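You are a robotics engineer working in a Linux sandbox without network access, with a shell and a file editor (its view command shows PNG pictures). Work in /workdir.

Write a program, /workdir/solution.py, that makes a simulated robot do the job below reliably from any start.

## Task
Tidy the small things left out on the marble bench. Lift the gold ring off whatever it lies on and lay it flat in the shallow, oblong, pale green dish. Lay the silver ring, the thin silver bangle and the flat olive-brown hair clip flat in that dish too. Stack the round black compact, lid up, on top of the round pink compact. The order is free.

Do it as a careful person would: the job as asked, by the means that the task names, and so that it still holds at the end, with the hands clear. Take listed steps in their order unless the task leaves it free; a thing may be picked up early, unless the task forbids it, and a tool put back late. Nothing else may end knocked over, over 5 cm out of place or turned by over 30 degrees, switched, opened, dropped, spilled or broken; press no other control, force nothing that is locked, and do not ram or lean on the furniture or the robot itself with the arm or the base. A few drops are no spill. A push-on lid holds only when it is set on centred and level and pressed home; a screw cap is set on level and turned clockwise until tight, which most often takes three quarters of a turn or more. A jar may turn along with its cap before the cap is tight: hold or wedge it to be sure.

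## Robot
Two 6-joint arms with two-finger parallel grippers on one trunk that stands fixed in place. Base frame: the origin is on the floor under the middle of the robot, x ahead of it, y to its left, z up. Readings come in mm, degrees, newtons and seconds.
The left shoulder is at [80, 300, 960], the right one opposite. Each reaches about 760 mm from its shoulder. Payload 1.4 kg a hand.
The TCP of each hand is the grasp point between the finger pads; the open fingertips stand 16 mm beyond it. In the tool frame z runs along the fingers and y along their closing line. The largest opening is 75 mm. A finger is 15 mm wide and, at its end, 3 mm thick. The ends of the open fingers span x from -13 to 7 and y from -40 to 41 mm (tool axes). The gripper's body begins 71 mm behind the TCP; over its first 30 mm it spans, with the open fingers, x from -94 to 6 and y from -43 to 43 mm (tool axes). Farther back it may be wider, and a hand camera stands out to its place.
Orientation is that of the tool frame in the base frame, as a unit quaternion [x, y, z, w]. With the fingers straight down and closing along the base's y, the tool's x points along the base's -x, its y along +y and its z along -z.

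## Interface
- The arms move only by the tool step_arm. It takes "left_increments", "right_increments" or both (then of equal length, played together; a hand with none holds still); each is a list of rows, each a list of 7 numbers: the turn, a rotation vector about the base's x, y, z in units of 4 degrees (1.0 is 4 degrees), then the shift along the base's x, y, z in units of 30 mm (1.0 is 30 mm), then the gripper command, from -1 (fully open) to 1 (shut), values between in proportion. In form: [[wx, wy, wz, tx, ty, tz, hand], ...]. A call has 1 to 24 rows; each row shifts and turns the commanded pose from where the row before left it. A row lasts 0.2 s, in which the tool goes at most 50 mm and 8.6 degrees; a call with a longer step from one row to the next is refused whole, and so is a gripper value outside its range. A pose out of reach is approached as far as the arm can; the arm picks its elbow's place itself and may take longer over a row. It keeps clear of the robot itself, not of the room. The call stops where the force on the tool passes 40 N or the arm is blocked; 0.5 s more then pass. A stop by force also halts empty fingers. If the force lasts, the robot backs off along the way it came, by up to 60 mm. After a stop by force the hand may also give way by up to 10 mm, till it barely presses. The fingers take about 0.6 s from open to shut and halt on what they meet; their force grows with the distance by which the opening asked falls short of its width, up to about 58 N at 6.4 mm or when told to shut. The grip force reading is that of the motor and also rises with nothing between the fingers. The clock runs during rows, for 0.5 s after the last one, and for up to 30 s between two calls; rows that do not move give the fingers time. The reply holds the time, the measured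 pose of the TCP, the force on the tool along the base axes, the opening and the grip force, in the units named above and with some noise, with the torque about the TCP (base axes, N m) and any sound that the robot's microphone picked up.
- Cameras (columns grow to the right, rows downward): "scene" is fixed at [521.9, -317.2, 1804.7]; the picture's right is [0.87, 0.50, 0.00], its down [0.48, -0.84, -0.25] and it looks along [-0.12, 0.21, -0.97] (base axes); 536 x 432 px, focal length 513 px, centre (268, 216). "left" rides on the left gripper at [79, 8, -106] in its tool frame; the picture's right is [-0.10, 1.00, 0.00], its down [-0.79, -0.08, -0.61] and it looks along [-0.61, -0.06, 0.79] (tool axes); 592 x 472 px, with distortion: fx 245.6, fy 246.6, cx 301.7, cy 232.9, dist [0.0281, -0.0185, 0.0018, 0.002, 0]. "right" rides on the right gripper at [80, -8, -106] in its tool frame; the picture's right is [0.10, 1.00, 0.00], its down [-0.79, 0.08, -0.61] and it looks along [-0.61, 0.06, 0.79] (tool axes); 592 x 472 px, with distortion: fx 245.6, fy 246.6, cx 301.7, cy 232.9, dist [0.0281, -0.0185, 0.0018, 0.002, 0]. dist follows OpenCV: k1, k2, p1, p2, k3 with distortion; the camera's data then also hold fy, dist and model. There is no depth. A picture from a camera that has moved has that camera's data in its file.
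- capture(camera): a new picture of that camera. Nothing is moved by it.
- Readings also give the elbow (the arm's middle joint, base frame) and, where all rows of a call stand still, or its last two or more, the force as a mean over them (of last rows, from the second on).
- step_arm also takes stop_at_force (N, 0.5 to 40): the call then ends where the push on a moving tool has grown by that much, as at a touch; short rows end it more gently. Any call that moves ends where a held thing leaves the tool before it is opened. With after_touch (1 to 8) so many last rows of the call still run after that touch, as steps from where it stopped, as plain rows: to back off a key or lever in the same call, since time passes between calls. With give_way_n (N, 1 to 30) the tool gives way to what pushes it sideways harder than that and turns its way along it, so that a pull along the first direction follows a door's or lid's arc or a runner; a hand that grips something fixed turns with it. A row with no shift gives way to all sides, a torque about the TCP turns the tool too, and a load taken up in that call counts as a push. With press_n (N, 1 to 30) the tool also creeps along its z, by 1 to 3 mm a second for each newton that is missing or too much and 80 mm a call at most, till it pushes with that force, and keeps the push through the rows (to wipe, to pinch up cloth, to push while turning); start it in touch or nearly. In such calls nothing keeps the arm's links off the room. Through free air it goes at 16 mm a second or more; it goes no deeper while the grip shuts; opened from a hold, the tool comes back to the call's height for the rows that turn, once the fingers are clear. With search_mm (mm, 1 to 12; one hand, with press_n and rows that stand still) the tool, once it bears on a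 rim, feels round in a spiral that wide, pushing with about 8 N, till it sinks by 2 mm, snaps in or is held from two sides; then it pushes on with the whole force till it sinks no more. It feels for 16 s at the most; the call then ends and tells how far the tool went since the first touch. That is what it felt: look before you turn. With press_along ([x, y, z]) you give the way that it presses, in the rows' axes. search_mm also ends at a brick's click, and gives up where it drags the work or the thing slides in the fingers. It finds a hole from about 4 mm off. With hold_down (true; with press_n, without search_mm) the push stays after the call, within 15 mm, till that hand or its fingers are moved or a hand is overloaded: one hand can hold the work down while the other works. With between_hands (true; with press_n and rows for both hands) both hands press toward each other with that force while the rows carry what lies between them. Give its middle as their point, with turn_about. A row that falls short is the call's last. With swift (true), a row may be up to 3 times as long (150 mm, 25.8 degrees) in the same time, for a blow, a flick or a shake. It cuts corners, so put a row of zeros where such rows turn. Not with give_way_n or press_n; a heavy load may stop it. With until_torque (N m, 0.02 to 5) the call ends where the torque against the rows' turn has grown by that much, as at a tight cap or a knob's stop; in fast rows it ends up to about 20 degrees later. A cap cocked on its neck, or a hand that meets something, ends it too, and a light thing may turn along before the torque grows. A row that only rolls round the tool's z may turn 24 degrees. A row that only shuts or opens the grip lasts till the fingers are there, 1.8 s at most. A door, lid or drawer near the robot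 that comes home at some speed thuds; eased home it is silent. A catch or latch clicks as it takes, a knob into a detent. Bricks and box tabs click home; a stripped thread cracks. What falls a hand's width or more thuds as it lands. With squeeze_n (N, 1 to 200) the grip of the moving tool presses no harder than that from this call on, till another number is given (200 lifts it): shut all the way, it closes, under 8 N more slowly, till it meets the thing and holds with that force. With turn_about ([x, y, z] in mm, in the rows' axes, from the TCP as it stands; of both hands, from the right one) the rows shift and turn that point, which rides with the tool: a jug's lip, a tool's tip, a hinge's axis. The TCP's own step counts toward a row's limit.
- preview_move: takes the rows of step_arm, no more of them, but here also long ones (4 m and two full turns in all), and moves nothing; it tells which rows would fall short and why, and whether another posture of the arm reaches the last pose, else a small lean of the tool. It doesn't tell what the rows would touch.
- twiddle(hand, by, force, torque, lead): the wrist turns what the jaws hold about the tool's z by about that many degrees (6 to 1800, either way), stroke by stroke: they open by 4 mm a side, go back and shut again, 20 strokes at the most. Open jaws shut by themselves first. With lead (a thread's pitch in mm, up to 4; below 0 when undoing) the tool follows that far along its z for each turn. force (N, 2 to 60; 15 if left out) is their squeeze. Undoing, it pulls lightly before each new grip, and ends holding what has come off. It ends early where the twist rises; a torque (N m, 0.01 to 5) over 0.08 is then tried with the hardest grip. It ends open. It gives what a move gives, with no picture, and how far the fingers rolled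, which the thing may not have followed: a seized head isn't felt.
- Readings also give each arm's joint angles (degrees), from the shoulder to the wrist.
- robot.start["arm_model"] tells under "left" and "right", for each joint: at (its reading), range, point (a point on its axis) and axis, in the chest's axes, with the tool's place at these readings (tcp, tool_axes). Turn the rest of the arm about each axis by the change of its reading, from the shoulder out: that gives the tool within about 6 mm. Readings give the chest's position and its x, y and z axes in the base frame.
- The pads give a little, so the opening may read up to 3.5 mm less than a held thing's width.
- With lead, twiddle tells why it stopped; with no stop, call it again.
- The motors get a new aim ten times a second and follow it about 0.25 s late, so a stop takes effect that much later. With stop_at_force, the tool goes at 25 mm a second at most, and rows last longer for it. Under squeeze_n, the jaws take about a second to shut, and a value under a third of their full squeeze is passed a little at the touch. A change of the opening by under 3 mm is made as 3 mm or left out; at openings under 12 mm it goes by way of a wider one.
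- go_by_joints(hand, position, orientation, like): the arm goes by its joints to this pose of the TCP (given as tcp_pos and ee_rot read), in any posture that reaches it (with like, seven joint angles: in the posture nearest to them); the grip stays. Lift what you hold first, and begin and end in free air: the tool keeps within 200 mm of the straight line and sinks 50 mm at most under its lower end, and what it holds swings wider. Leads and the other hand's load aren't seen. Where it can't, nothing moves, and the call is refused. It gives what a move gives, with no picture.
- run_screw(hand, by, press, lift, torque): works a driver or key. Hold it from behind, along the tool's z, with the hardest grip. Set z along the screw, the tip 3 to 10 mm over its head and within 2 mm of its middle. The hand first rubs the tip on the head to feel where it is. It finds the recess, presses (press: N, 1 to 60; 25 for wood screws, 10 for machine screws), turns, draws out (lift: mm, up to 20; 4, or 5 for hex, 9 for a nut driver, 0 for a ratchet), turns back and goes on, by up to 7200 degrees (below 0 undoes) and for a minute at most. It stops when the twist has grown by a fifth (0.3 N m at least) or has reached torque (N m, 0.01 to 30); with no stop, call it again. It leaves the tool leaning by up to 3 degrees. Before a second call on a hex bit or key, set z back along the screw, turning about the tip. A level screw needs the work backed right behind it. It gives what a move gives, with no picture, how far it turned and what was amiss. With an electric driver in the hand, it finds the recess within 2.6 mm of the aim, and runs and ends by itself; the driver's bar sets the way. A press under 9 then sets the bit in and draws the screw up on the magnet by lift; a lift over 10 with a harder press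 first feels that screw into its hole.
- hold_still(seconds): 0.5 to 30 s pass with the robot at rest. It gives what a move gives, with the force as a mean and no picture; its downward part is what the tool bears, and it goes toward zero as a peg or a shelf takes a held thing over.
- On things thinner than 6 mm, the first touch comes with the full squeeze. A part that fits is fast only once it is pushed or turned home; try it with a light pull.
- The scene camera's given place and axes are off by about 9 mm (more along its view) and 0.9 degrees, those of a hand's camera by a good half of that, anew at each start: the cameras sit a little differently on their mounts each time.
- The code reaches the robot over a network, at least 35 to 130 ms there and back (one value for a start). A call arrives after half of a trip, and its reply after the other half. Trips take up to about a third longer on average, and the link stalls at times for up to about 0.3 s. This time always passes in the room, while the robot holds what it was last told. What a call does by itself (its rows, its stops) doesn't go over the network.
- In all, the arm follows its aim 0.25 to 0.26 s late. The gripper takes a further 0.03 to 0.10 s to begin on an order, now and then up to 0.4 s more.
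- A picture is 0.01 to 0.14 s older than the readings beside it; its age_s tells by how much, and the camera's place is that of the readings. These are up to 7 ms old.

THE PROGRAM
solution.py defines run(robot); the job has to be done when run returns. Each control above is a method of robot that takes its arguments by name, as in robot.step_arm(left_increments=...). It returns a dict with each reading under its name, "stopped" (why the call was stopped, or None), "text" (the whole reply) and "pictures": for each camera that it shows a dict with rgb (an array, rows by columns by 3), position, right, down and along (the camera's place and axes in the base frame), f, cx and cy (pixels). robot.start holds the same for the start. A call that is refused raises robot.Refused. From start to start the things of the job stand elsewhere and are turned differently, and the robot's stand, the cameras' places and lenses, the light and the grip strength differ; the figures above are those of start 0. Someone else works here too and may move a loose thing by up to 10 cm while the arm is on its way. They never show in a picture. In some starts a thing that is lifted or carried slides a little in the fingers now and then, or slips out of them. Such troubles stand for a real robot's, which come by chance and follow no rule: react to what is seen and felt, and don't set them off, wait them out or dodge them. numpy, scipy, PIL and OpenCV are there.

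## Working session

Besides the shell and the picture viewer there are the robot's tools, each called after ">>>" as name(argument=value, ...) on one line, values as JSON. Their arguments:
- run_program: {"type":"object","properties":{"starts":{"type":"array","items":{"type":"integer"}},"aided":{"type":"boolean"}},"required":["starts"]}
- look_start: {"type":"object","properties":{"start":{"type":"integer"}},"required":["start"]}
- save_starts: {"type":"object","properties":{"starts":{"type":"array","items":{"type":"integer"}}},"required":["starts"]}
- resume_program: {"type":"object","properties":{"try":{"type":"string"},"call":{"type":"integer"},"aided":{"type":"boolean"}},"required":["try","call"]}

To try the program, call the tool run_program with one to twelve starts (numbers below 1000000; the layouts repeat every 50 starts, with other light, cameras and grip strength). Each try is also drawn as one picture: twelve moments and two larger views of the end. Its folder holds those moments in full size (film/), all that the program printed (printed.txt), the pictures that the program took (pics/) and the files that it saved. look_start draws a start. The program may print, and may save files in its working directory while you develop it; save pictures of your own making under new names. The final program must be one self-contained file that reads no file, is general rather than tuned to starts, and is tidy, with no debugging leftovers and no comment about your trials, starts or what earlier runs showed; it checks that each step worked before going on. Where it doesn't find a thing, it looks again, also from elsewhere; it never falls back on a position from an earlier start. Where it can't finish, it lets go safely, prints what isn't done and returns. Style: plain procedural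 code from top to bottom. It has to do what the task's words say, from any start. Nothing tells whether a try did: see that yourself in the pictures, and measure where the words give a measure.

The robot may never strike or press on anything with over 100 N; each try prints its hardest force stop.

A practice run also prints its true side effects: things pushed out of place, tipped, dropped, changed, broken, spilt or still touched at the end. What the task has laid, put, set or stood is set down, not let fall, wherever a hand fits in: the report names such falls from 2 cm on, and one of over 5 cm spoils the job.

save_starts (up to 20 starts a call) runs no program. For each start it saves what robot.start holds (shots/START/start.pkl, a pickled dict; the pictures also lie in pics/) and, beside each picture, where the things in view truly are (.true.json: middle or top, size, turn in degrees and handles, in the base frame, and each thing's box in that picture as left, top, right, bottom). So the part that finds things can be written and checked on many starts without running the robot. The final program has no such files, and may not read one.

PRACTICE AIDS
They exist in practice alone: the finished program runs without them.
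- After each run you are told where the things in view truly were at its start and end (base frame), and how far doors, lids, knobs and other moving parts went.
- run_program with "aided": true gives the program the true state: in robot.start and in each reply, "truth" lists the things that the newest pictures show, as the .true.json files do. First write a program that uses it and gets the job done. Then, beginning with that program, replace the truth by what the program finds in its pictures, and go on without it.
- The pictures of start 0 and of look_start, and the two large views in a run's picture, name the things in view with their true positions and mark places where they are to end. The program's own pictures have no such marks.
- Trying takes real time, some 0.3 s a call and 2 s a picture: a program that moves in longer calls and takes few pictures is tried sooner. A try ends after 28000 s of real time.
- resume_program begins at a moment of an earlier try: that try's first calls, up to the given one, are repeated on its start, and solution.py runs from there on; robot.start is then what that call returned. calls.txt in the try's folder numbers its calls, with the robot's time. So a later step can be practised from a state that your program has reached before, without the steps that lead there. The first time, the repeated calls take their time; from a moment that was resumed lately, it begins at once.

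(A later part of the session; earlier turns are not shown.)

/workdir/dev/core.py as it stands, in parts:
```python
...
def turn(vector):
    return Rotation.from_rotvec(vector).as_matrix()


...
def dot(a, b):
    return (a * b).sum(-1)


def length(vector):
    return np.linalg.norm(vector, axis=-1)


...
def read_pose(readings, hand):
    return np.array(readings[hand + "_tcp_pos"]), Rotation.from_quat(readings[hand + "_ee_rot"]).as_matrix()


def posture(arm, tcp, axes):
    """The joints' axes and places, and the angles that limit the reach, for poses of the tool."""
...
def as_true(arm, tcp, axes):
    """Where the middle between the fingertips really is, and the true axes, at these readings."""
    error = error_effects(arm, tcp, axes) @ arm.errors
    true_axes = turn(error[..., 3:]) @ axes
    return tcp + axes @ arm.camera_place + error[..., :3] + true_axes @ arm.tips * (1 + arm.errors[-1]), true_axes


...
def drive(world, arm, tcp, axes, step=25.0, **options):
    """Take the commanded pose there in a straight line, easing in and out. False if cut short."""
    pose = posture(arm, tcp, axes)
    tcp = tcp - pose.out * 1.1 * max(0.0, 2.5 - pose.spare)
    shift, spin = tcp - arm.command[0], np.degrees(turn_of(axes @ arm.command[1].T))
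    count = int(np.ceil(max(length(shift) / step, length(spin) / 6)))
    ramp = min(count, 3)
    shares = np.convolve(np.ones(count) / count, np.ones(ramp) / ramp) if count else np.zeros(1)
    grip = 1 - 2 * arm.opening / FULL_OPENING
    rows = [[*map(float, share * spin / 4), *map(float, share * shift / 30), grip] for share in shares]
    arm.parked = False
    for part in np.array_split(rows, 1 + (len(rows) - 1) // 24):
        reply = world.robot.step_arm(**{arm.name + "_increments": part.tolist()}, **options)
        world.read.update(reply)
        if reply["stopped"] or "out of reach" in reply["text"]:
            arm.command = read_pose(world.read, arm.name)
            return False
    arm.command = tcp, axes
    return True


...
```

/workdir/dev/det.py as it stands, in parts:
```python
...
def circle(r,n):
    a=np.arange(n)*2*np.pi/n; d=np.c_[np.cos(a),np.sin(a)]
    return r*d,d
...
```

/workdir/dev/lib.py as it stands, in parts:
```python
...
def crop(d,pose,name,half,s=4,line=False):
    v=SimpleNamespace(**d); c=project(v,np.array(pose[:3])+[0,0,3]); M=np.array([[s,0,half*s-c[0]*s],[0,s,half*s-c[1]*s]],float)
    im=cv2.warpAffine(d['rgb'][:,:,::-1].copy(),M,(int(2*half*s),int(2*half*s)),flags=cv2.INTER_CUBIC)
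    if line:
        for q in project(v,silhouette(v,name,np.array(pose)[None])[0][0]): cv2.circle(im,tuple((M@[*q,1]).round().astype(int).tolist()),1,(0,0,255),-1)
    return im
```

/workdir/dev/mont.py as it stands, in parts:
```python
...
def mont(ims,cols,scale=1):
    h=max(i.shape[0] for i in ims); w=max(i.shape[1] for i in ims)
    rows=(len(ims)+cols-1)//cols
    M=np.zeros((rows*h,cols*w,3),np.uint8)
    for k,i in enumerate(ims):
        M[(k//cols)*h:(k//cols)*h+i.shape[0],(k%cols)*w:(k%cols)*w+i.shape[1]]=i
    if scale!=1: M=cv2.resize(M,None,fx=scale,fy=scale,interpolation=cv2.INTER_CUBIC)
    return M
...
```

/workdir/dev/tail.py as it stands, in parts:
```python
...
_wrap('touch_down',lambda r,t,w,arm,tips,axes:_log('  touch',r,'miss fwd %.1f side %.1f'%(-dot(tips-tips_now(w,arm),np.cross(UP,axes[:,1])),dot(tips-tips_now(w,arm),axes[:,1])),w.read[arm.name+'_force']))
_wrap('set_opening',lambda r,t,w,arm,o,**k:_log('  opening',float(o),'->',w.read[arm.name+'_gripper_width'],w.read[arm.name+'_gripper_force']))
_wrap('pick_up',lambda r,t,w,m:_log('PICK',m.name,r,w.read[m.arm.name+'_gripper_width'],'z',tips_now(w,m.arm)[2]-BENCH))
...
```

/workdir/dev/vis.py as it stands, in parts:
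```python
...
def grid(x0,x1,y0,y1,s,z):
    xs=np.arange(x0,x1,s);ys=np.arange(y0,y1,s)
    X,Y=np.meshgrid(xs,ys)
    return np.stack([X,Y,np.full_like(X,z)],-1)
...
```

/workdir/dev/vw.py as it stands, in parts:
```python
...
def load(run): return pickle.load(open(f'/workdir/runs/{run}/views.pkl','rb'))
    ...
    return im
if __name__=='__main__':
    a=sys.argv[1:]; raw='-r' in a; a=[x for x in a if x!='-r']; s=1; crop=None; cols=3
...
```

```bash
cd /workdir; cat > dev/q.py <<'E'
from lib import *
D=load(sys.argv[1]); h=sys.argv[2]; key=sys.argv[3]
for i in range(int(sys.argv[4]),int(sys.argv[5])):
    n,k,r,T=D['calls'][i-1]
    if n=='capture': continue
    inc=np.array(k.get(h+'_increments',np.zeros((0,7))))
    t=[x for x in (T or []) if x['name']==key and 'centre' in x]
    print(i,n[:4],len(inc),np.round(inc[:,3:6].sum(0)*30,1),'read',r[h+'_tcp_pos'],'J',r[h+'_joint angles'][1:5],'F',r[h+'_force'],[x['centre'] for x in t][:1])
E
python3 dev/q.py 009_start4 left 'hair clip' 60 99
```

```text
60 step 18 [ 317.7 -386.3  -62.1] read [500.9, 110.5, 938.5] J [14.6, 0.0, 110.6, 3.9] F [0.0, -0.5, 1.8] [[519.0, 107.0, 854.0]]
61 hold 0 [0. 0. 0.] read [501.2, 109.5, 938.9] J [14.6, 0.0, 110.6, 3.8] F [-2.2, 1.4, 1.3] [[519.0, 107.0, 854.0]]
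63 step 6 [ 11.6  -5.1 -48.8] read [516.4, 104.3, 894.7] J [21.7, 0.0, 112.4, -5.7] F [-0.4, 0.4, 1.2] [[519.0, 107.0, 854.0]]
64 hold 0 [0. 0. 0.] read [516.3, 104.4, 894.7] J [21.7, 0.0, 112.4, -5.7] F [-0.6, 0.2, 2.0] [[519.0, 107.0, 854.0]]
66 step 12 [-20.2   9.1  -5.8] read [494.4, 113.0, 877.0] J [19.7, 0.0, 119.3, -9.6] F [3.7, -1.5, -2.0] [[519.0, 107.0, 854.0]]
67 step 7 [ 2.   0.5 11.6] read [494.9, 114.0, 884.5] J [18.8, 0.0, 118.5, -7.9] F [0.4, -0.2, -2.6] [[519.0, 107.0, 854.0]]
68 step 3 [ 1.5 -0.5  4.1] read [495.4, 113.3, 889.0] J [18.4, 0.0, 117.7, -6.6] F [0.7, -0.4, -2.7] [[519.0, 107.0, 854.0]]
69 step 5 [ 1.   0.2 -7.4] read [497.1, 112.7, 890.2] J [18.5, 0.0, 117.7, -7.3] F [-1.7, -0.1, 1.2] [[519.0, 107.0, 854.0]]
70 step 9 [ -0.9   0.8 -15.6] read [499.3, 113.5, 880.4] J [19.8, 0.0, 119.1, -10.7] F [-1.3, -0.7, 2.8] [[519.0, 107.0, 854.0]]
71 step 3 [ 0.  0. -4.] read [499.9, 112.8, 876.8] J [20.5, 0.0, 119.3, -11.6] F [0.4, -0.8, 2.3] [[519.0, 107.0, 854.0]]
72 step 3 [ 0.  0. -4.] read [499.8, 112.4, 873.2] J [20.9, 0.0, 119.6, -12.4] F [-1.4, 0.4, 2.3] [[519.0, 107.0, 854.0]]
73 step 3 [ 0.  0. -4.] read [500.5, 111.9, 872.8] J [21.0, 0.0, 119.9, -13.2] F [-0.9, 1.1, 4.6] [[519.0, 107.0, 854.0]]
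74 step 3 [ 0.  0. -4.] read [501.9, 110.6, 872.4] J [21.3, 0.0, 120.0, -14.2] F [-1.1, 1.6, 5.1] [[519.0, 107.0, 854.0]]
75 step 1 [0.  0.  8.1] read [502.6, 111.5, 873.2] J [21.2, 0.0, 120.0, -14.2] F [-2.3, -0.1, 0.3] [[519.0, 107.0, 854.0]]
76 step 1 [0. 0. 0.] read [502.8, 111.9, 873.2] J [21.2, 0.0, 119.9, -14.1] F [-1.6, 0.2, -0.4] [[520.0, 108.0, 855.0]]
77 step 8 [ 5.8 -0.4 46.9] read [502.5, 113.8, 904.9] J [17.4, 0.0, 115.8, -5.0] F [-0.1, -0.3, -3.6] [[518.0, 109.0, 885.0]]
78 step 7 [ 54.8 -34.9   4.1] read [559.5, 78.5, 921.5] J [28.8, 0.0, 95.5, 3.5] F [-6.5, 4.2, -0.2] [[578.0, 78.0, 902.0]]
79 step 7 [ 51.9 -35.  -11.8] read [612.2, 45.6, 912.1] J [43.3, 0.0, 73.8, 11.1] F [-6.0, 4.4, -0.3] [[632.0, 47.0, 892.0]]
80 step 7 [ 53.6 -37.6  -1.7] read [665.8, 6.2, 911.3] J [67.6, 0.0, 28.6, 32.6] F [-12.2, 6.8, -2.1] [[677.0, 16.0, 866.0]]
81 hold 0 [0. 0. 0.] read [665.3, 6.8, 912.2] J [67.6, 0.0, 28.3, 33.0] F [-10.3, 5.7, -1.3] [[684.0, 12.0, 891.0]]
83 step 6 [ 0.8 -0.  -9.4] read [664.9, 6.7, 890.8] J [68.7, 0.0, 30.3, 31.0] F [3.2, -1.6, -0.1] [[684.0, 12.0, 870.0]]
84 step 7 [ 0.3  0.6 11.8] read [666.7, 6.1, 913.8] J [69.3, 0.0, 24.7, 35.0] F [-5.9, 3.4, -0.1] [[683.0, 12.0, 893.0]]
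85 step 7 [ -0.5   0.6 -11. ] read [665.7, 6.8, 890.8] J [69.3, 0.0, 29.2, 31.7] F [4.4, -1.7, -0.3] [[684.0, 12.0, 869.0]]
86 step 7 [ 0.6 -0.1 11.8] read [666.4, 6.3, 914.6] J [69.0, 0.0, 25.0, 34.9] F [-4.2, 3.1, -0.2] [[683.0, 12.0, 894.0]]
87 step 7 [ -0.2   0.4 -11.8] read [664.3, 7.0, 886.9] J [69.8, 0.0, 28.5, 32.3] F [0.4, -0.2, -0.2] [[682.0, 12.0, 867.0]]
88 step 9 [-0.4  1.  15.7] read [666.6, 7.7, 918.5] J [69.2, 0.0, 23.8, 36.0] F [-6.0, 3.6, -0.4] [[682.0, 13.0, 898.0]]
89 step 12 [ -0.4  -0.9 -22.7] read [663.5, 7.5, 882.3] J [68.7, 0.0, 31.8, 30.3] F [8.3, -4.2, 0.1] [[682.0, 13.0, 862.0]]
90 step 5 [ 3.3 -1.1  6.2] read [668.1, 5.2, 899.6] J [69.8, 0.0, 26.8, 32.6] F [-10.2, 6.1, -0.4] [[685.0, 11.0, 880.0]]
91 step 10 [ -1.8   1.5 -17.9] read [669.2, 5.1, 883.4] J [68.8, 0.0, 32.5, 27.6] F [7.8, -5.4, 1.1] [[688.0, 9.0, 865.0]]
92 step 3 [ 0.  0. -4.] read [670.6, 4.9, 883.3] J [68.5, 0.0, 33.5, 26.3] F [5.7, -3.2, 2.9] [[689.0, 9.0, 865.0]]
93 step 3 [ 0.  0. -4.] read [671.7, 4.7, 883.0] J [68.5, 0.0, 33.7, 25.8] F [6.6, -2.9, 2.9] [[690.0, 8.0, 865.0]]
94 step 3 [ 0.  0. -4.] read [672.7, 4.0, 883.0] J [68.1, 0.0, 35.1, 24.2] F [7.7, -3.9, 3.5] [[692.0, 8.0, 866.0]]
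95 step 1 [ 0.   0.  12.5] read [667.6, 6.7, 884.5] J [67.6, 0.0, 34.5, 26.8] F [-10.9, 5.0, -0.6] [[686.0, 10.0, 866.0]]
96 step 1 [0. 0. 0.] read [668.5, 5.5, 890.4] J [67.6, 0.0, 33.6, 27.3] F [3.1, -1.0, 0.0] [[684.0, 10.0, 865.0]]
97 step 10 [ 3.1 -0.4 35.7] read [668.6, 7.2, 908.9] J [70.9, 0.0, 22.4, 35.9] F [-3.0, 1.7, -1.3] [[684.0, 10.0, 865.0]]
98 step 6 [-14.2   8.3  36.3] read [656.4, 13.7, 943.2] J [65.4, 0.0, 24.9, 39.4] F [-7.3, 2.8, -2.7] [[684.0, 10.0, 865.0]]
```

```bash
cd /workdir; cat > dev/j1.py <<'E'
from lib import *
import matplotlib; matplotlib.use('Agg'); import matplotlib.pyplot as plt
def angles(arm,tcp,axes):
    p=posture(arm,tcp,axes); (_,_),(side,sh),(_,el),(_,kn),(across,wr),(along,_)=p.joints
    e=lambda v:np.arctan2(v[2],dot(v,p.out))
    a,b,c=e(el-sh),e(kn-el),e(wr-kn)
    return np.degrees([np.arctan2(p.out[1],p.out[0]),a,b-a,c-b,np.arcsin(dot(along,side)),p.roll])
def series(run,h):
    D=load(run); arm=SimpleNamespace(**D['arms'][h]); cmd=read_pose(D['start'],h); out=[]
    for i,(n,k,r,T) in enumerate(D['calls']):
        if n!='step_arm' or h+'_increments' not in k: continue
        inc=np.array(k[h+'_increments'])
        for row in inc: cmd=(cmd[0]+row[3:6]*30,turn(np.radians(row[:3]*4))@cmd[1])
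        rd=read_pose(r,h)
        if r['stopped'] or 'out of reach' in r['text']: cmd=rd; continue
        out.append((i+1,angles(arm,*cmd),angles(arm,*rd),r[h+'_gripper_force'],rd[0]))
    return out
if __name__=='__main__':
    runs=[('009_start1','left'),('009_start1','right'),('009_start4','left'),('009_start3','right'),('009_start19','left')]
    fig,ax=plt.subplots(len(runs),6,figsize=(18,11))
    for a,(run,h) in zip(ax,runs):
        S=series(run,h); C=np.array([s[1] for s in S]); R=np.array([s[2] for s in S])
        for j in range(6):
            a[j].scatter(np.arcsinh(np.diff(R[:,j])/0.3),(C-R)[1:,j],s=7,c=R[1:,2]); a[j].set_ylim(-2.5,2.5); a[j].grid()
    plt.tight_layout(); plt.savefig('v/a.png',dpi=80)
E
python3 dev/j1.py
```

```text
Traceback (most recent call last):
  File "/workdir/dev/j1.py", line 2, in <module>
    import matplotlib; matplotlib.use('Agg'); import matplotlib.pyplot as plt
    ^^^^^^^^^^^^^^^^^
ModuleNotFoundError: No module named 'matplotlib'
```

```bash
cd /workdir; cat > dev/plot.py <<'E'
import numpy as np, cv2
def scatter(x,y,c=None,xl=None,yl=None,size=(290,200),title='',gx=1,gy=1):
    x,y=np.asarray(x,float),np.asarray(y,float); xl=xl or (x.min(),x.max()); yl=yl or (y.min(),y.max())
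    im=np.full((size[1],size[0],3),255,np.uint8)
    X=lambda v:int((v-xl[0])/(xl[1]-xl[0]+1e-9)*(size[0]-1)); Y=lambda v:int((yl[1]-v)/(yl[1]-yl[0]+1e-9)*(size[1]-1))
    for g in np.arange(np.ceil(xl[0]/gx)*gx,xl[1],gx): cv2.line(im,(X(g),0),(X(g),size[1]),(150,)*3 if abs(g)<1e-9 else (225,)*3)
    for g in np.arange(np.ceil(yl[0]/gy)*gy,yl[1],gy): cv2.line(im,(0,Y(g)),(size[0],Y(g)),(150,)*3 if abs(g)<1e-9 else (225,)*3)
    if c is None: cols=[(200,0,0)]*len(x)
    else:
        c=np.asarray(c,float); cols=cv2.applyColorMap(np.uint8(255*(c-c.min())/(np.ptp(c)+1e-9))[:,None],cv2.COLORMAP_JET)[:,0].tolist()
    for a,b,k in zip(x,y,cols):
        if np.isfinite(a) and np.isfinite(b): cv2.circle(im,(X(a),Y(np.clip(b,*yl))),2,k,-1)
    cv2.putText(im,title,(3,13),0,.42,(0,0,0)); cv2.rectangle(im,(0,0),(size[0]-1,size[1]-1),(0,0,0)); return im
E
python3 - <<'E'
import re
s=open('/workdir/dev/j1.py').read()
s=s.replace("import matplotlib; matplotlib.use('Agg'); import matplotlib.pyplot as plt","from plot import scatter")
s=s[:s.index("    fig,ax")]+'''    ims=[]
    for run,h in runs:
        S=series(run,h); C=np.array([s[1] for s in S]); R=np.array([s[2] for s in S])
        for j in range(6): ims.append(scatter(np.arcsinh(np.diff(R[:,j])/0.3),(C-R)[1:,j],R[1:,2],(-6,6),(-3,3),title=f'{run} {h[0]} j{j}',gx=2))
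    cv2.imwrite('v/a.png',mont(ims,6))
'''
open('/workdir/dev/j1.py','w').write(s)
E
python3 dev/j1.py
```

```text
(no output)
```

View /workdir/v/a.png

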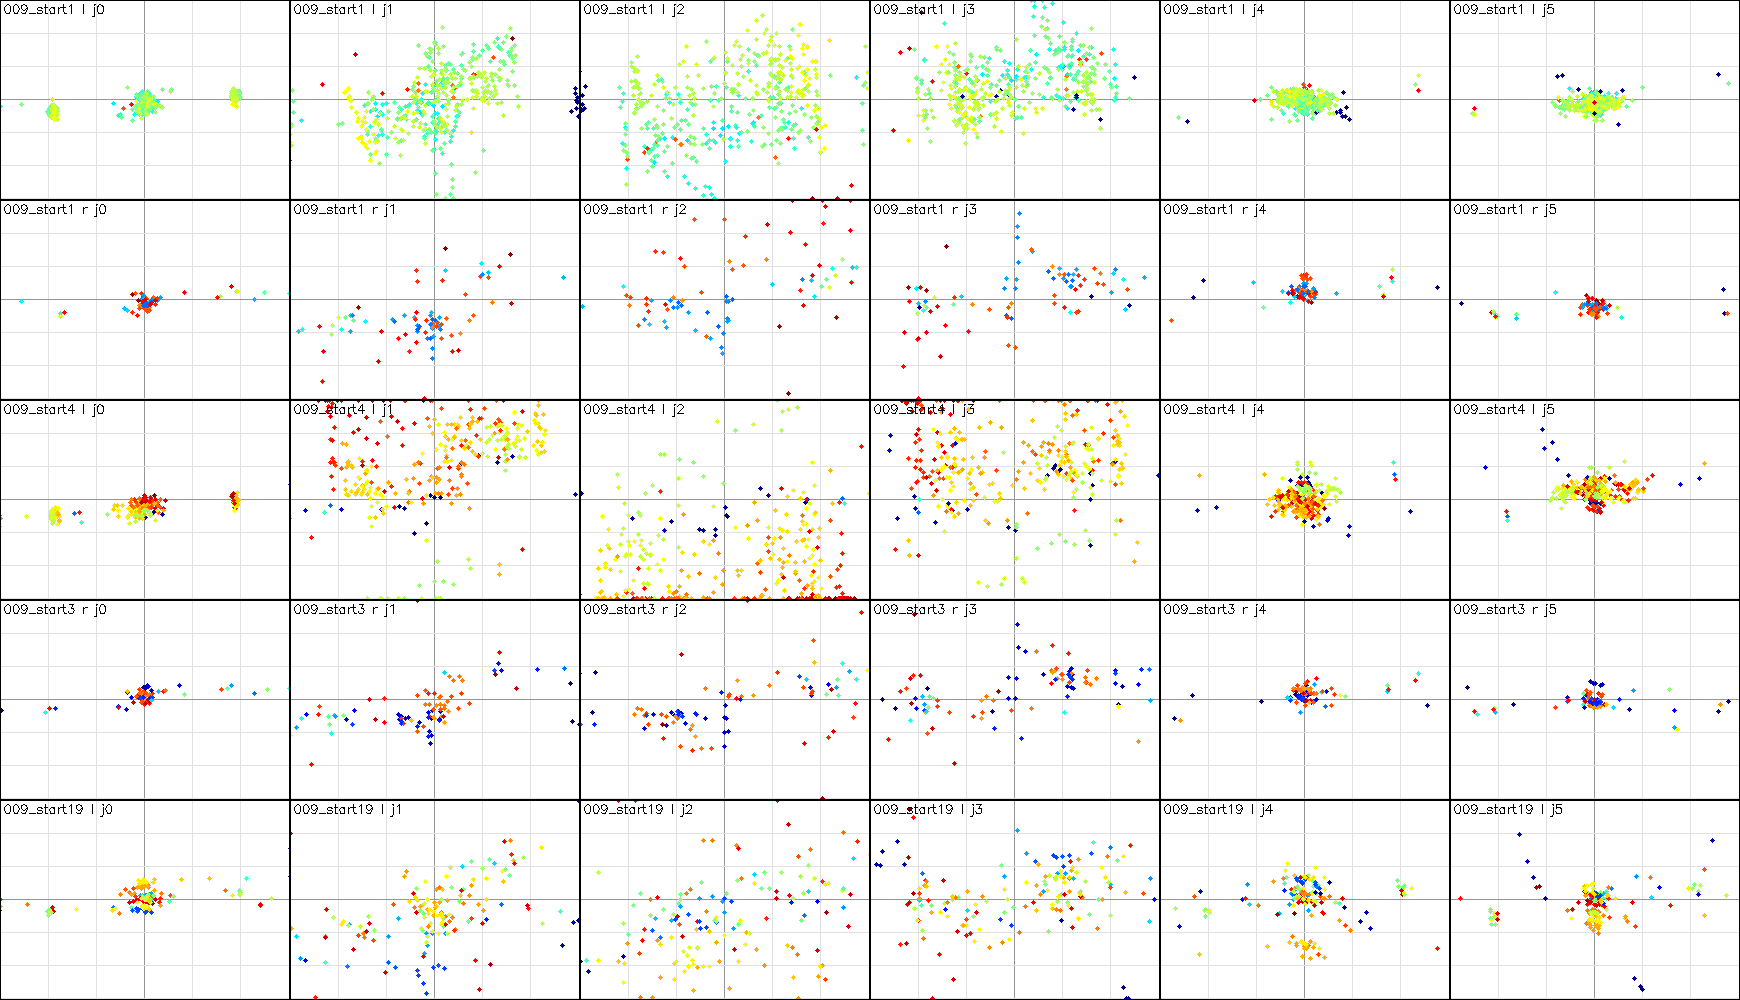

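```bash
cd /workdir; cat > dev/j2.py <<'E'
from j1 import *
run,h=sys.argv[1:3]
D=load(run); S=series(run,h)
prev=None
for i,c,r,g,p in S:
    if not int(sys.argv[3])<=i<=int(sys.argv[4]): continue
    J=np.array(D['calls'][i-1][2][h+'_joint angles']); j=np.array([-J[1],-J[3],J[4]]) 
    if prev is None: off=r[1:4]-j; prev=(c,j)
    print(i,'dcmd',np.round((c-prev[0])[1:4],1),'dJ',np.round(j-prev[1],1),'lag',np.round(c[1:4]-j-off,1),'chk',np.round(r[1:4]-j-off,1),'elb',J[3],'Fz',D['calls'][i-1][2][h+'_force'][2])
    prev=(c,j)
E
python3 dev/j2.py 009_start1 right 17 46; python3 dev/j2.py 009_start4 left 77 91
```

```text
17 dcmd [0. 0. 0.] dJ [0. 0. 0.] lag [-0.7  0.4  0.6] chk [0. 0. 0.] elb 80.5 Fz -1.2
20 dcmd [-4.8 -4.5  9.3] dJ [-4.9 -3.5 -9.3] lag [-0.5 -0.6 19.2] chk [-0.1  0.2 18.4] elb 84.0 Fz 1.8
23 dcmd [ 0.  -1.7  1.7] dJ [ 0.  -1.7 -1.6] lag [-0.5 -0.6 22.5] chk [-0.1  0.1 21.8] elb 85.7 Fz 1.5
24 dcmd [-0.4 -0.7  1.1] dJ [-0.3 -0.5 -1. ] lag [-0.6 -0.8 24.6] chk [-0.1  0.1 23.7] elb 86.2 Fz 1.6
25 dcmd [-0.4 -1.6  2. ] dJ [-0.5 -1.7 -1.9] lag [-0.5 -0.7 28.5] chk [-0.1  0.2 27.6] elb 87.9 Fz 2.5
26 dcmd [-0.3 -0.5  0.8] dJ [ 0.   0.  -0.1] lag [-0.8 -1.2 29.4] chk [-0.  -0.  27.9] elb 87.9 Fz 5.1
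27 dcmd [-0.3 -0.5  0.8] dJ [ 0.  -0.1 -0.1] lag [-1.1 -1.5 30.3] chk [-0.   0.1 28.1] elb 88.0 Fz 6.9
28 dcmd [ 0.6  1.  -1.7] dJ [0.1 0.1 0.1] lag [-0.6 -0.6 28.5] chk [-0.1  0.  27.9] elb 87.9 Fz 2.1
29 dcmd [0. 0. 0.] dJ [ 0.  -0.2 -0.3] lag [-0.6 -0.4 28.8] chk [-0.1  0.3 28.2] elb 88.1 Fz 3.1
30 dcmd [ 2.6  7.  -9. ] dJ [1.  6.3 8.9] lag [ 1.   0.3 10.9] chk [-0.1  0.2 10.6] elb 81.8 Fz -2.1
31 dcmd [-6.  10.9 -6.4] dJ [-4.2 10.3  5.7] lag [-0.8  0.8 -1.3] chk [-0.2  0.2 -1. ] elb 71.5 Fz -1.6
32 dcmd [-8.1 11.3 -3.8] dJ [-8.4 11.7  4.3] lag [-0.5  0.4 -9.4] chk [ 0.   0.  -9.4] elb 59.8 Fz -1.5
33 dcmd [-16.3  30.1 -15.2] dJ [-15.2  28.1  14. ] lag [ -1.7   2.4 -38.6] chk [ -0.1   0.3 -37.6] elb 31.7 Fz -0.8
36 dcmd [ 0.9 -4.   3.2] dJ [-0.3 -1.7 -1.8] lag [ -0.4   0.1 -33.6] chk [ -0.1   0.3 -33.9] elb 33.4 Fz 2.4
37 dcmd [ 1.1 -3.6  2.5] dJ [ 0.2 -3.9 -2.5] lag [  0.4   0.4 -28.6] chk [ -0.2   0.4 -29. ] elb 37.3 Fz 0.8
38 dcmd [-1.9  4.3 -2.4] dJ [-0.1  3.   1.4] lag [ -1.4   1.7 -32.4] chk [  0.2  -0.3 -31.4] elb 34.3 Fz -2.0
39 dcmd [ 2.2 -8.2  6. ] dJ [ 0.8 -6.  -4.4] lag [  0.   -0.5 -22. ] chk [ -0.1   0.3 -22.9] elb 40.3 Fz 2.5
40 dcmd [ 0.1 -1.1  1. ] dJ [ 0.6 -1.3 -1. ] lag [ -0.5  -0.3 -20. ] chk [  0.    0.  -20.8] elb 41.6 Fz 1.7
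41 dcmd [ 0.1 -1.   1. ] dJ [ 0.3 -0.6 -0.5] lag [ -0.7  -0.7 -18.5] chk [ -0.1   0.4 -20. ] elb 42.2 Fz 4.0
42 dcmd [-0.2  2.4 -2.2] dJ [-0.1  0.7  0.7] lag [ -0.8   1.  -21.4] chk [ -0.   -0.1 -21.1] elb 41.5 Fz -2.5
43 dcmd [0. 0. 0.] dJ [0. 0. 0.] lag [ -0.8   1.  -21.4] chk [ -0.1   0.  -21.2] elb 41.5 Fz -1.9
44 dcmd [ -3.   14.5 -11.4] dJ [-3.7 16.2 12.1] lag [ -0.1  -0.7 -45. ] chk [  0.1  -0.2 -45.3] elb 25.3 Fz -0.7
45 dcmd [ 5.1  1.2 -5.9] dJ [3.7 1.2 5.7] lag [  1.3  -0.7 -56.5] chk [ -0.1   0.1 -56.8] elb 24.1 Fz 0.4
77 dcmd [0. 0. 0.] dJ [0. 0. 0.] lag [ 1.3 -0.1  0.1] chk [0. 0. 0.] elb 115.8 Fz -3.6
78 dcmd [-12.7  20.2  -8.6] dJ [-11.4  20.3   8.5] lag [ -0.   -0.2 -17. ] chk [  0.1  -0.2 -16.7] elb 95.5 Fz -0.2
79 dcmd [-14.7  21.7  -7.4] dJ [-14.5  21.7   7.6] lag [ -0.3  -0.2 -32.1] chk [  0.1  -0.1 -32.1] elb 73.8 Fz -0.3
80 dcmd [-25.1  46.8 -22.8] dJ [-24.3  45.2  21.5] lag [ -1.1   1.4 -76.4] chk [  0.1  -0.2 -74.9] elb 28.6 Fz -2.1
83 dcmd [ 0.7 -3.5  3. ] dJ [-1.1 -1.7 -1.6] lag [  0.7  -0.4 -71.8] chk [  0.3  -0.6 -71.5] elb 30.3 Fz -0.1
84 dcmd [-1.3  5.3 -4. ] dJ [-0.6  5.6  4. ] lag [ -0.   -0.7 -79.8] chk [ -0.3   0.8 -80.3] elb 24.7 Fz -0.1
85 dcmd [ 1.8 -6.   4.3] dJ [ 0.  -4.5 -3.3] lag [  1.8  -2.2 -72.2] chk [  0.1  -0.2 -73.1] elb 29.2 Fz -0.3
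86 dcmd [-1.8  6.2 -4.4] dJ [0.3 4.2 3.2] lag [ -0.3  -0.2 -79.8] chk [ -0.3   0.7 -80.1] elb 25.0 Fz -0.2
87 dcmd [ 1.6 -5.9  4.3] dJ [-0.8 -3.5 -2.6] lag [  2.1  -2.7 -73. ] chk [ -0.    0.  -74.6] elb 28.5 Fz -0.2
88 dcmd [-1.   5.5 -4.5] dJ [0.6 4.7 3.7] lag [  0.5  -1.8 -81.2] chk [ -0.4   1.1 -82.4] elb 23.8 Fz -0.4
89 dcmd [ 1.8 -8.7  6.9] dJ [ 0.5 -8.  -5.7] lag [  1.8  -2.5 -68.6] chk [ -0.1   0.3 -70.6] elb 31.8 Fz 0.1
90 dcmd [-3.   7.3 -4.3] dJ [-1.1  5.   2.3] lag [ -0.   -0.3 -75.2] chk [  0.2  -0.3 -74.9] elb 26.8 Fz -0.4
91 dcmd [ 2.5 -8.9  6.5] dJ [ 1.  -5.7 -5. ] lag [  1.4  -3.5 -63.7] chk [  0.1  -0.2 -64.9] elb 32.5 Fz 1.1
```

```bash
cd /workdir; cat > dev/j3.py <<'E'
from j1 import *
from scipy.optimize import least_squares
def angs(arm,tcp,axes):
    p=posture(arm,tcp,axes); (_,_),(side,sh),(_,el),(_,kn),(across,wr),(along,_)=p.joints
    e=lambda v:np.arctan2(v[...,2],dot(v,p.out))
    a,b,c=e(el-sh),e(kn-el),e(wr-kn)
    return np.degrees(np.stack([np.arctan2(p.out[...,1],p.out[...,0]),a,b-a,c-b,np.arcsin(dot(along,side)),p.roll],-1))
def data(run,h,N=260):
    D=load(run); arm=SimpleNamespace(**D['arms'][h]); cmd=read_pose(D['start'],h); out=[]; prev=None
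    for i,(n,k,r,T) in enumerate(D['calls'][:N]):
        if n!='step_arm' or h+'_increments' not in k: continue
        inc=np.array(k[h+'_increments']); c0=cmd
        for row in inc: cmd=(cmd[0]+row[3:6]*30,turn(np.radians(row[:3]*4))@cmd[1])
        rd=read_pose(r,h)
        if r['stopped'] or 'out of reach' in r['text']: break
        J=np.array(r[h+'_joint angles']); j=np.array([-J[1],-J[3],-J[4]])
        tips=as_true(arm,*rd)[0]
        out.append(dict(i=i+1,c=cmd,j=j,rd=rd,z=tips[2]-BENCH,move=length(cmd[0]-c0[0]),F=r[h+'_force'][2]))
    return arm,out
if __name__=='__main__':
  ims=[]
  for run,h in [('009_start1','left'),('009_start1','right'),('009_start2','left'),('009_start2','right'),('009_start3','right'),('009_start4','left'),('009_start4','right'),('009_start5','right'),('009_start19','left')]:
    arm,S=data(run,h)
    if len(S)<20: continue
    CP=np.array([s['c'][0] for s in S]); CA=np.array([s['c'][1] for s in S]); Jr=np.array([s['j'] for s in S])
    R=angs(arm,np.array([s['rd'][0] for s in S]),np.array([s['rd'][1] for s in S]))[:,1:4]; Jr=Jr+np.median(R-Jr,0)
    free=np.array([s['z']>8 and s['move']>1 for s in S])[1:]
    def pred(p):
        C=angs(arm,CP+p[6:9],CA)[:,1:4]
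        return np.clip(Jr[:-1],C[1:]-p[0:3]-p[3:6],C[1:]-p[0:3]+p[3:6]),C
    def zerr(q):
        f=lambda j:(arm.upper*np.sin(np.radians(j[:,0]))+arm.fore*np.sin(np.radians(j[:,0]+j[:,1]))+200*np.sin(np.radians(j.sum(1))))
        return f(q)-f(Jr[1:])
    res=least_squares(lambda p:np.r_[(pred(p)[0]-Jr[1:])[free].ravel(),p[6:9]*.1],[0,0,0,.8,.6,.4,0,0,0],loss='soft_l1',f_scale=.2)
    q,C=pred(res.x); naive=Jr[:-1]+np.diff(C,axis=0)
    print(run,h,len(S),np.round(res.x,2),'z err model',np.round(np.percentile(np.abs(zerr(q))[free],[50,80,95]),1),'naive',np.round(np.percentile(np.abs(zerr(naive))[free],[50,80,95]),1))
    for j in range(3): ims.append(scatter(np.arcsinh(np.diff(Jr[:,j])/0.3)[free],(C-Jr)[1:,j][free],Jr[1:,1][free],(-6,6),(-2.5,2.5),title=f'{run} {h[0]} j{j+1}',gx=2,size=(240,160)))
  cv2.imwrite('v/a.png',mont(ims,6))
E
python3 dev/j3.py
```

```text
009_start1 left 110 [ 0.1  -0.1   0.57  0.81  0.34  0.18  1.68 -0.47 -0.4 ] z err model [1.1 2.2 4.4] naive [ 4.1  9.5 14.1]
009_start1 right 85 [ 0.04 -0.11  0.51  0.81  0.49  0.38 -0.85  1.31 -1.46] z err model [0.9 2.2 5.3] naive [ 4.5 12.  13.7]
009_start2 left 78 [-0.66  0.5   0.51  0.73  0.35  0.24  2.74 -0.24 -2.39] z err model [1.2 2.1 3.2] naive [ 3.1  5.5 11.8]
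009_start2 right 110 [-0.18 -0.01  0.42  0.56  0.41  0.29  0.23  1.21 -0.79] z err model [1.3 3.3 5.4] naive [ 4.   9.5 12.7]
009_start3 right 85 [-0.03 -0.    0.25  0.67  0.4   0.35 -0.06  0.98 -0.27] z err model [0.8 1.9 3.4] naive [ 3.  11.8 13.8]
009_start4 left 76 [ 0.13 -0.04  0.19  0.78  0.54  0.38  2.39  1.7  -0.92] z err model [ 1.9  5.8 14.1] naive [ 4.5 12.4 15.5]
009_start4 right 78 [-0.24  0.19  0.32  0.85  0.57  0.41  1.34  1.51 -2.97] z err model [1.7 3.5 5.9] naive [ 5.3 15.  18.1]
009_start5 right 86 [-0.27  0.07  0.26  0.72  0.46  0.47 -0.04  3.09 -1.22] z err model [1.8 4.2 9.1] naive [ 3.1  9.1 16.4]
009_start19 left 60 [-0.24 -0.2   0.62  0.92  0.43  0.38  0.68 -0.92 -4.01] z err model [1.3 3.8 6.3] naive [ 4.8  8.4 18.9]
```

View /workdir/v/a.png

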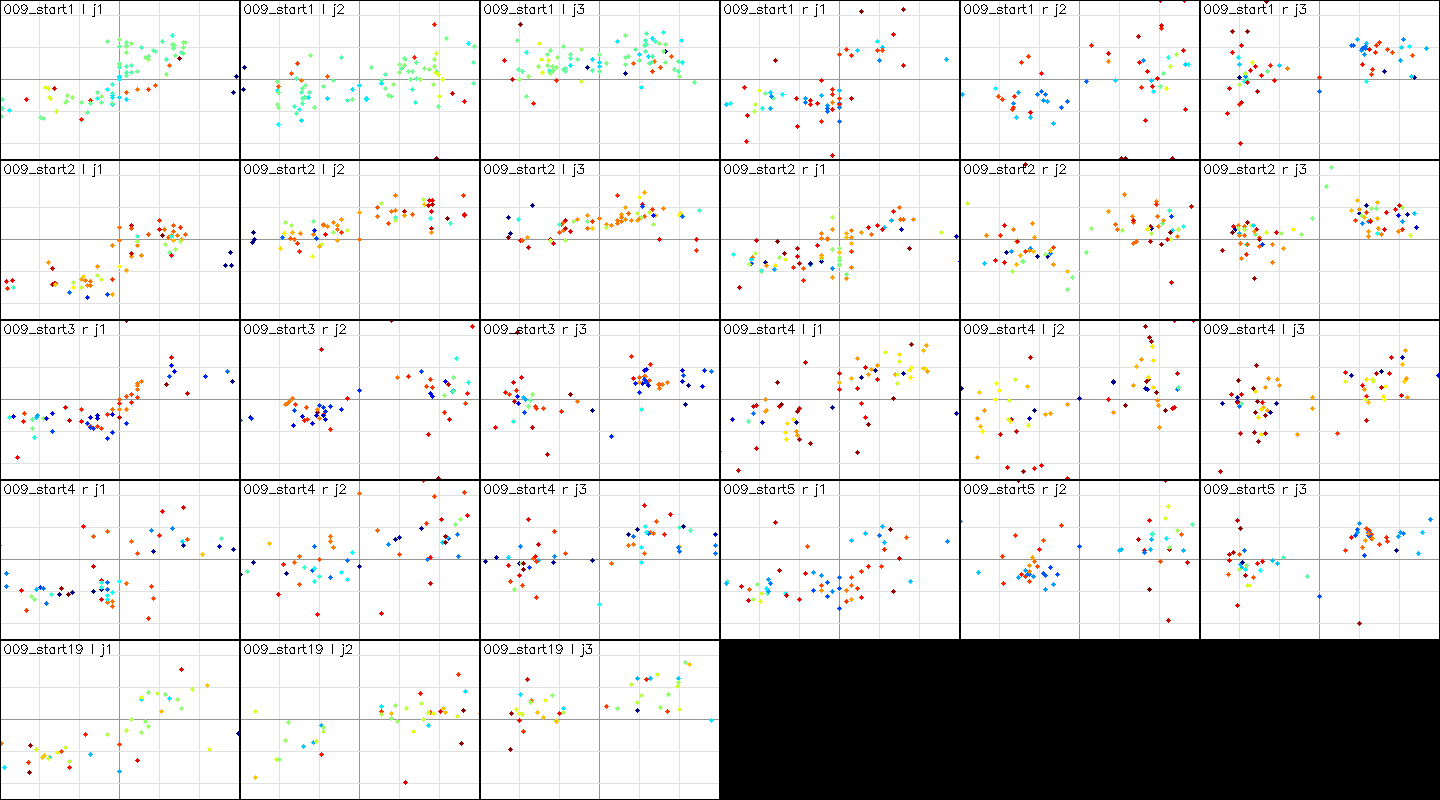

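```bash
cd /workdir
cp dev/core.py bak/core2.py
python3 - <<'E'
import json
for n in (1,2,3,4):
    T=json.load(open(f'/workdir/shots/{n}/pics/000_scene.true.json')) if False else None
import glob
for n in (1,2,3):
    f=glob.glob(f'/workdir/shots/{n}/**/*scene*.true.json',recursive=True)[0]
    T=json.load(open(f)); T=T if isinstance(T,list) else T.get('things',T)
    for t in T:
        if any(k in t['name'] for k in('compact','ring','bangle','clip','dish')): print(n,{k:v for k,v in t.items() if k!='box'}) if n==1 or 'compact' in t['name'] and n==2 else None
E
cat > dev/q.py <<'E'
from lib import *
ims=[]
for run in ('009_start1','009_start2','009_start3','009_start5'):
    D=load(run); k=0;m=0
    for d in D['views']:
        for n,near,r in d['finds']:
            if d['close'] and n=='black' and r is not None and k<2: k+=1; ims.append(cv2.convertScaleAbs(crop(d,r+[0,0,6,0],'black',75,2),alpha=1.8)); ims.append(crop(d,r,'black',75,2,True))
cv2.imwrite('v/a.png',mont(ims[:12],6))
E
python3 dev/q.py
```

```text
1 {'name': 'gold ring', 'centre': [450.0, -20.0, 871.0], 'size': [22.0, 21.0, 6.0], 'yaw': -90.0, 'tilt': 0, 'foot_top_z': [868.0, 874.0]}
1 {'name': 'jewellery dish', 'top': [565.0, -80.0, 854.0], 'size': [130.0, 80.0], 'yaw': -90.0}
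1 {'name': 'silver ring', 'centre': [497.0, -194.0, 853.0], 'size': [23.0, 22.0, 7.0], 'yaw': -50.0, 'tilt': 0, 'foot_top_z': [850.0, 857.0]}
1 {'name': 'bangle', 'centre': [522.0, -302.0, 854.0], 'size': [66.0, 63.0, 9.0], 'yaw': -133.0, 'tilt': 0, 'foot_top_z': [850.0, 859.0]}
1 {'name': 'hair clip', 'centre': [561.0, 102.0, 854.0], 'size': [60.0, 13.0, 9.0], 'yaw': 117.0, 'tilt': 0, 'foot_top_z': [850.0, 859.0]}
1 {'name': 'powder compact', 'centre': [533.0, 221.0, 855.0], 'size': [70.0, 68.0, 11.0], 'yaw': -145.0, 'tilt': 0, 'foot_top_z': [850.0, 861.0]}
1 {'name': 'powder compact', 'centre': [450.0, -20.0, 855.0], 'size': [70.0, 68.0, 11.0], 'yaw': -90.0, 'tilt': 0, 'foot_top_z': [850.0, 861.0]}
1 {'name': 'compact lid', 'centre': [450.0, -20.0, 865.0], 'handles': [[415.0, -20.0, 865.0]], 'moves': 'turns', 'axis': [0.0, 1.0, 0.0], 'pivot': [485.0, -20.0, 861.0], 'now': -0.0, 'shut_open': [0.0, 115.0]}
1 {'name': 'compact lid', 'centre': [533.0, 221.0, 865.0], 'handles': [[513.0, 249.0, 865.0]], 'moves': 'turns', 'axis': [0.82, 0.58, 0.0], 'pivot': [553.0, 192.0, 861.0], 'now': -0.0, 'shut_open': [0.0, 115.0]}
1 {'name': 'hair clip jaw', 'centre': [560.0, 104.0, 857.0], 'handles': [[549.0, 125.0, 862.0]], 'moves': 'turns', 'axis': [-0.89, -0.46, 0.0], 'pivot': [555.0, 114.0, 857.0], 'now': -0.0, 'shut_open': [0.0, 28.0]}
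1 {'name': 'jewellery dish', 'centre': [565.0, -80.0, 858.0], 'size': [150.0, 100.0, 16.0], 'yaw': -90.0, 'tilt': 0, 'foot_top_z': [850.0, 866.0]}
2 {'name': 'powder compact', 'centre': [504.0, 200.0, 855.0], 'size': [70.0, 68.0, 11.0], 'yaw': 32.0, 'tilt': 0, 'foot_top_z': [850.0, 861.0]}
2 {'name': 'powder compact', 'centre': [400.0, 30.0, 855.0], 'size': [70.0, 68.0, 11.0], 'yaw': -90.0, 'tilt': 0, 'foot_top_z': [850.0, 861.0]}
2 {'name': 'compact lid', 'centre': [400.0, 30.0, 865.0], 'handles': [[365.0, 30.0, 865.0]], 'moves': 'turns', 'axis': [0.0, 1.0, 0.0], 'pivot': [435.0, 30.0, 861.0], 'now': -0.0, 'shut_open': [0.0, 115.0]}
2 {'name': 'compact lid', 'centre': [504.0, 200.0, 865.0], 'handles': [[523.0, 170.0, 865.0]], 'moves': 'turns', 'axis': [-0.84, -0.54, 0.0], 'pivot': [485.0, 229.0, 861.0], 'now': -0.0, 'shut_open': [0.0, 115.0]}
```

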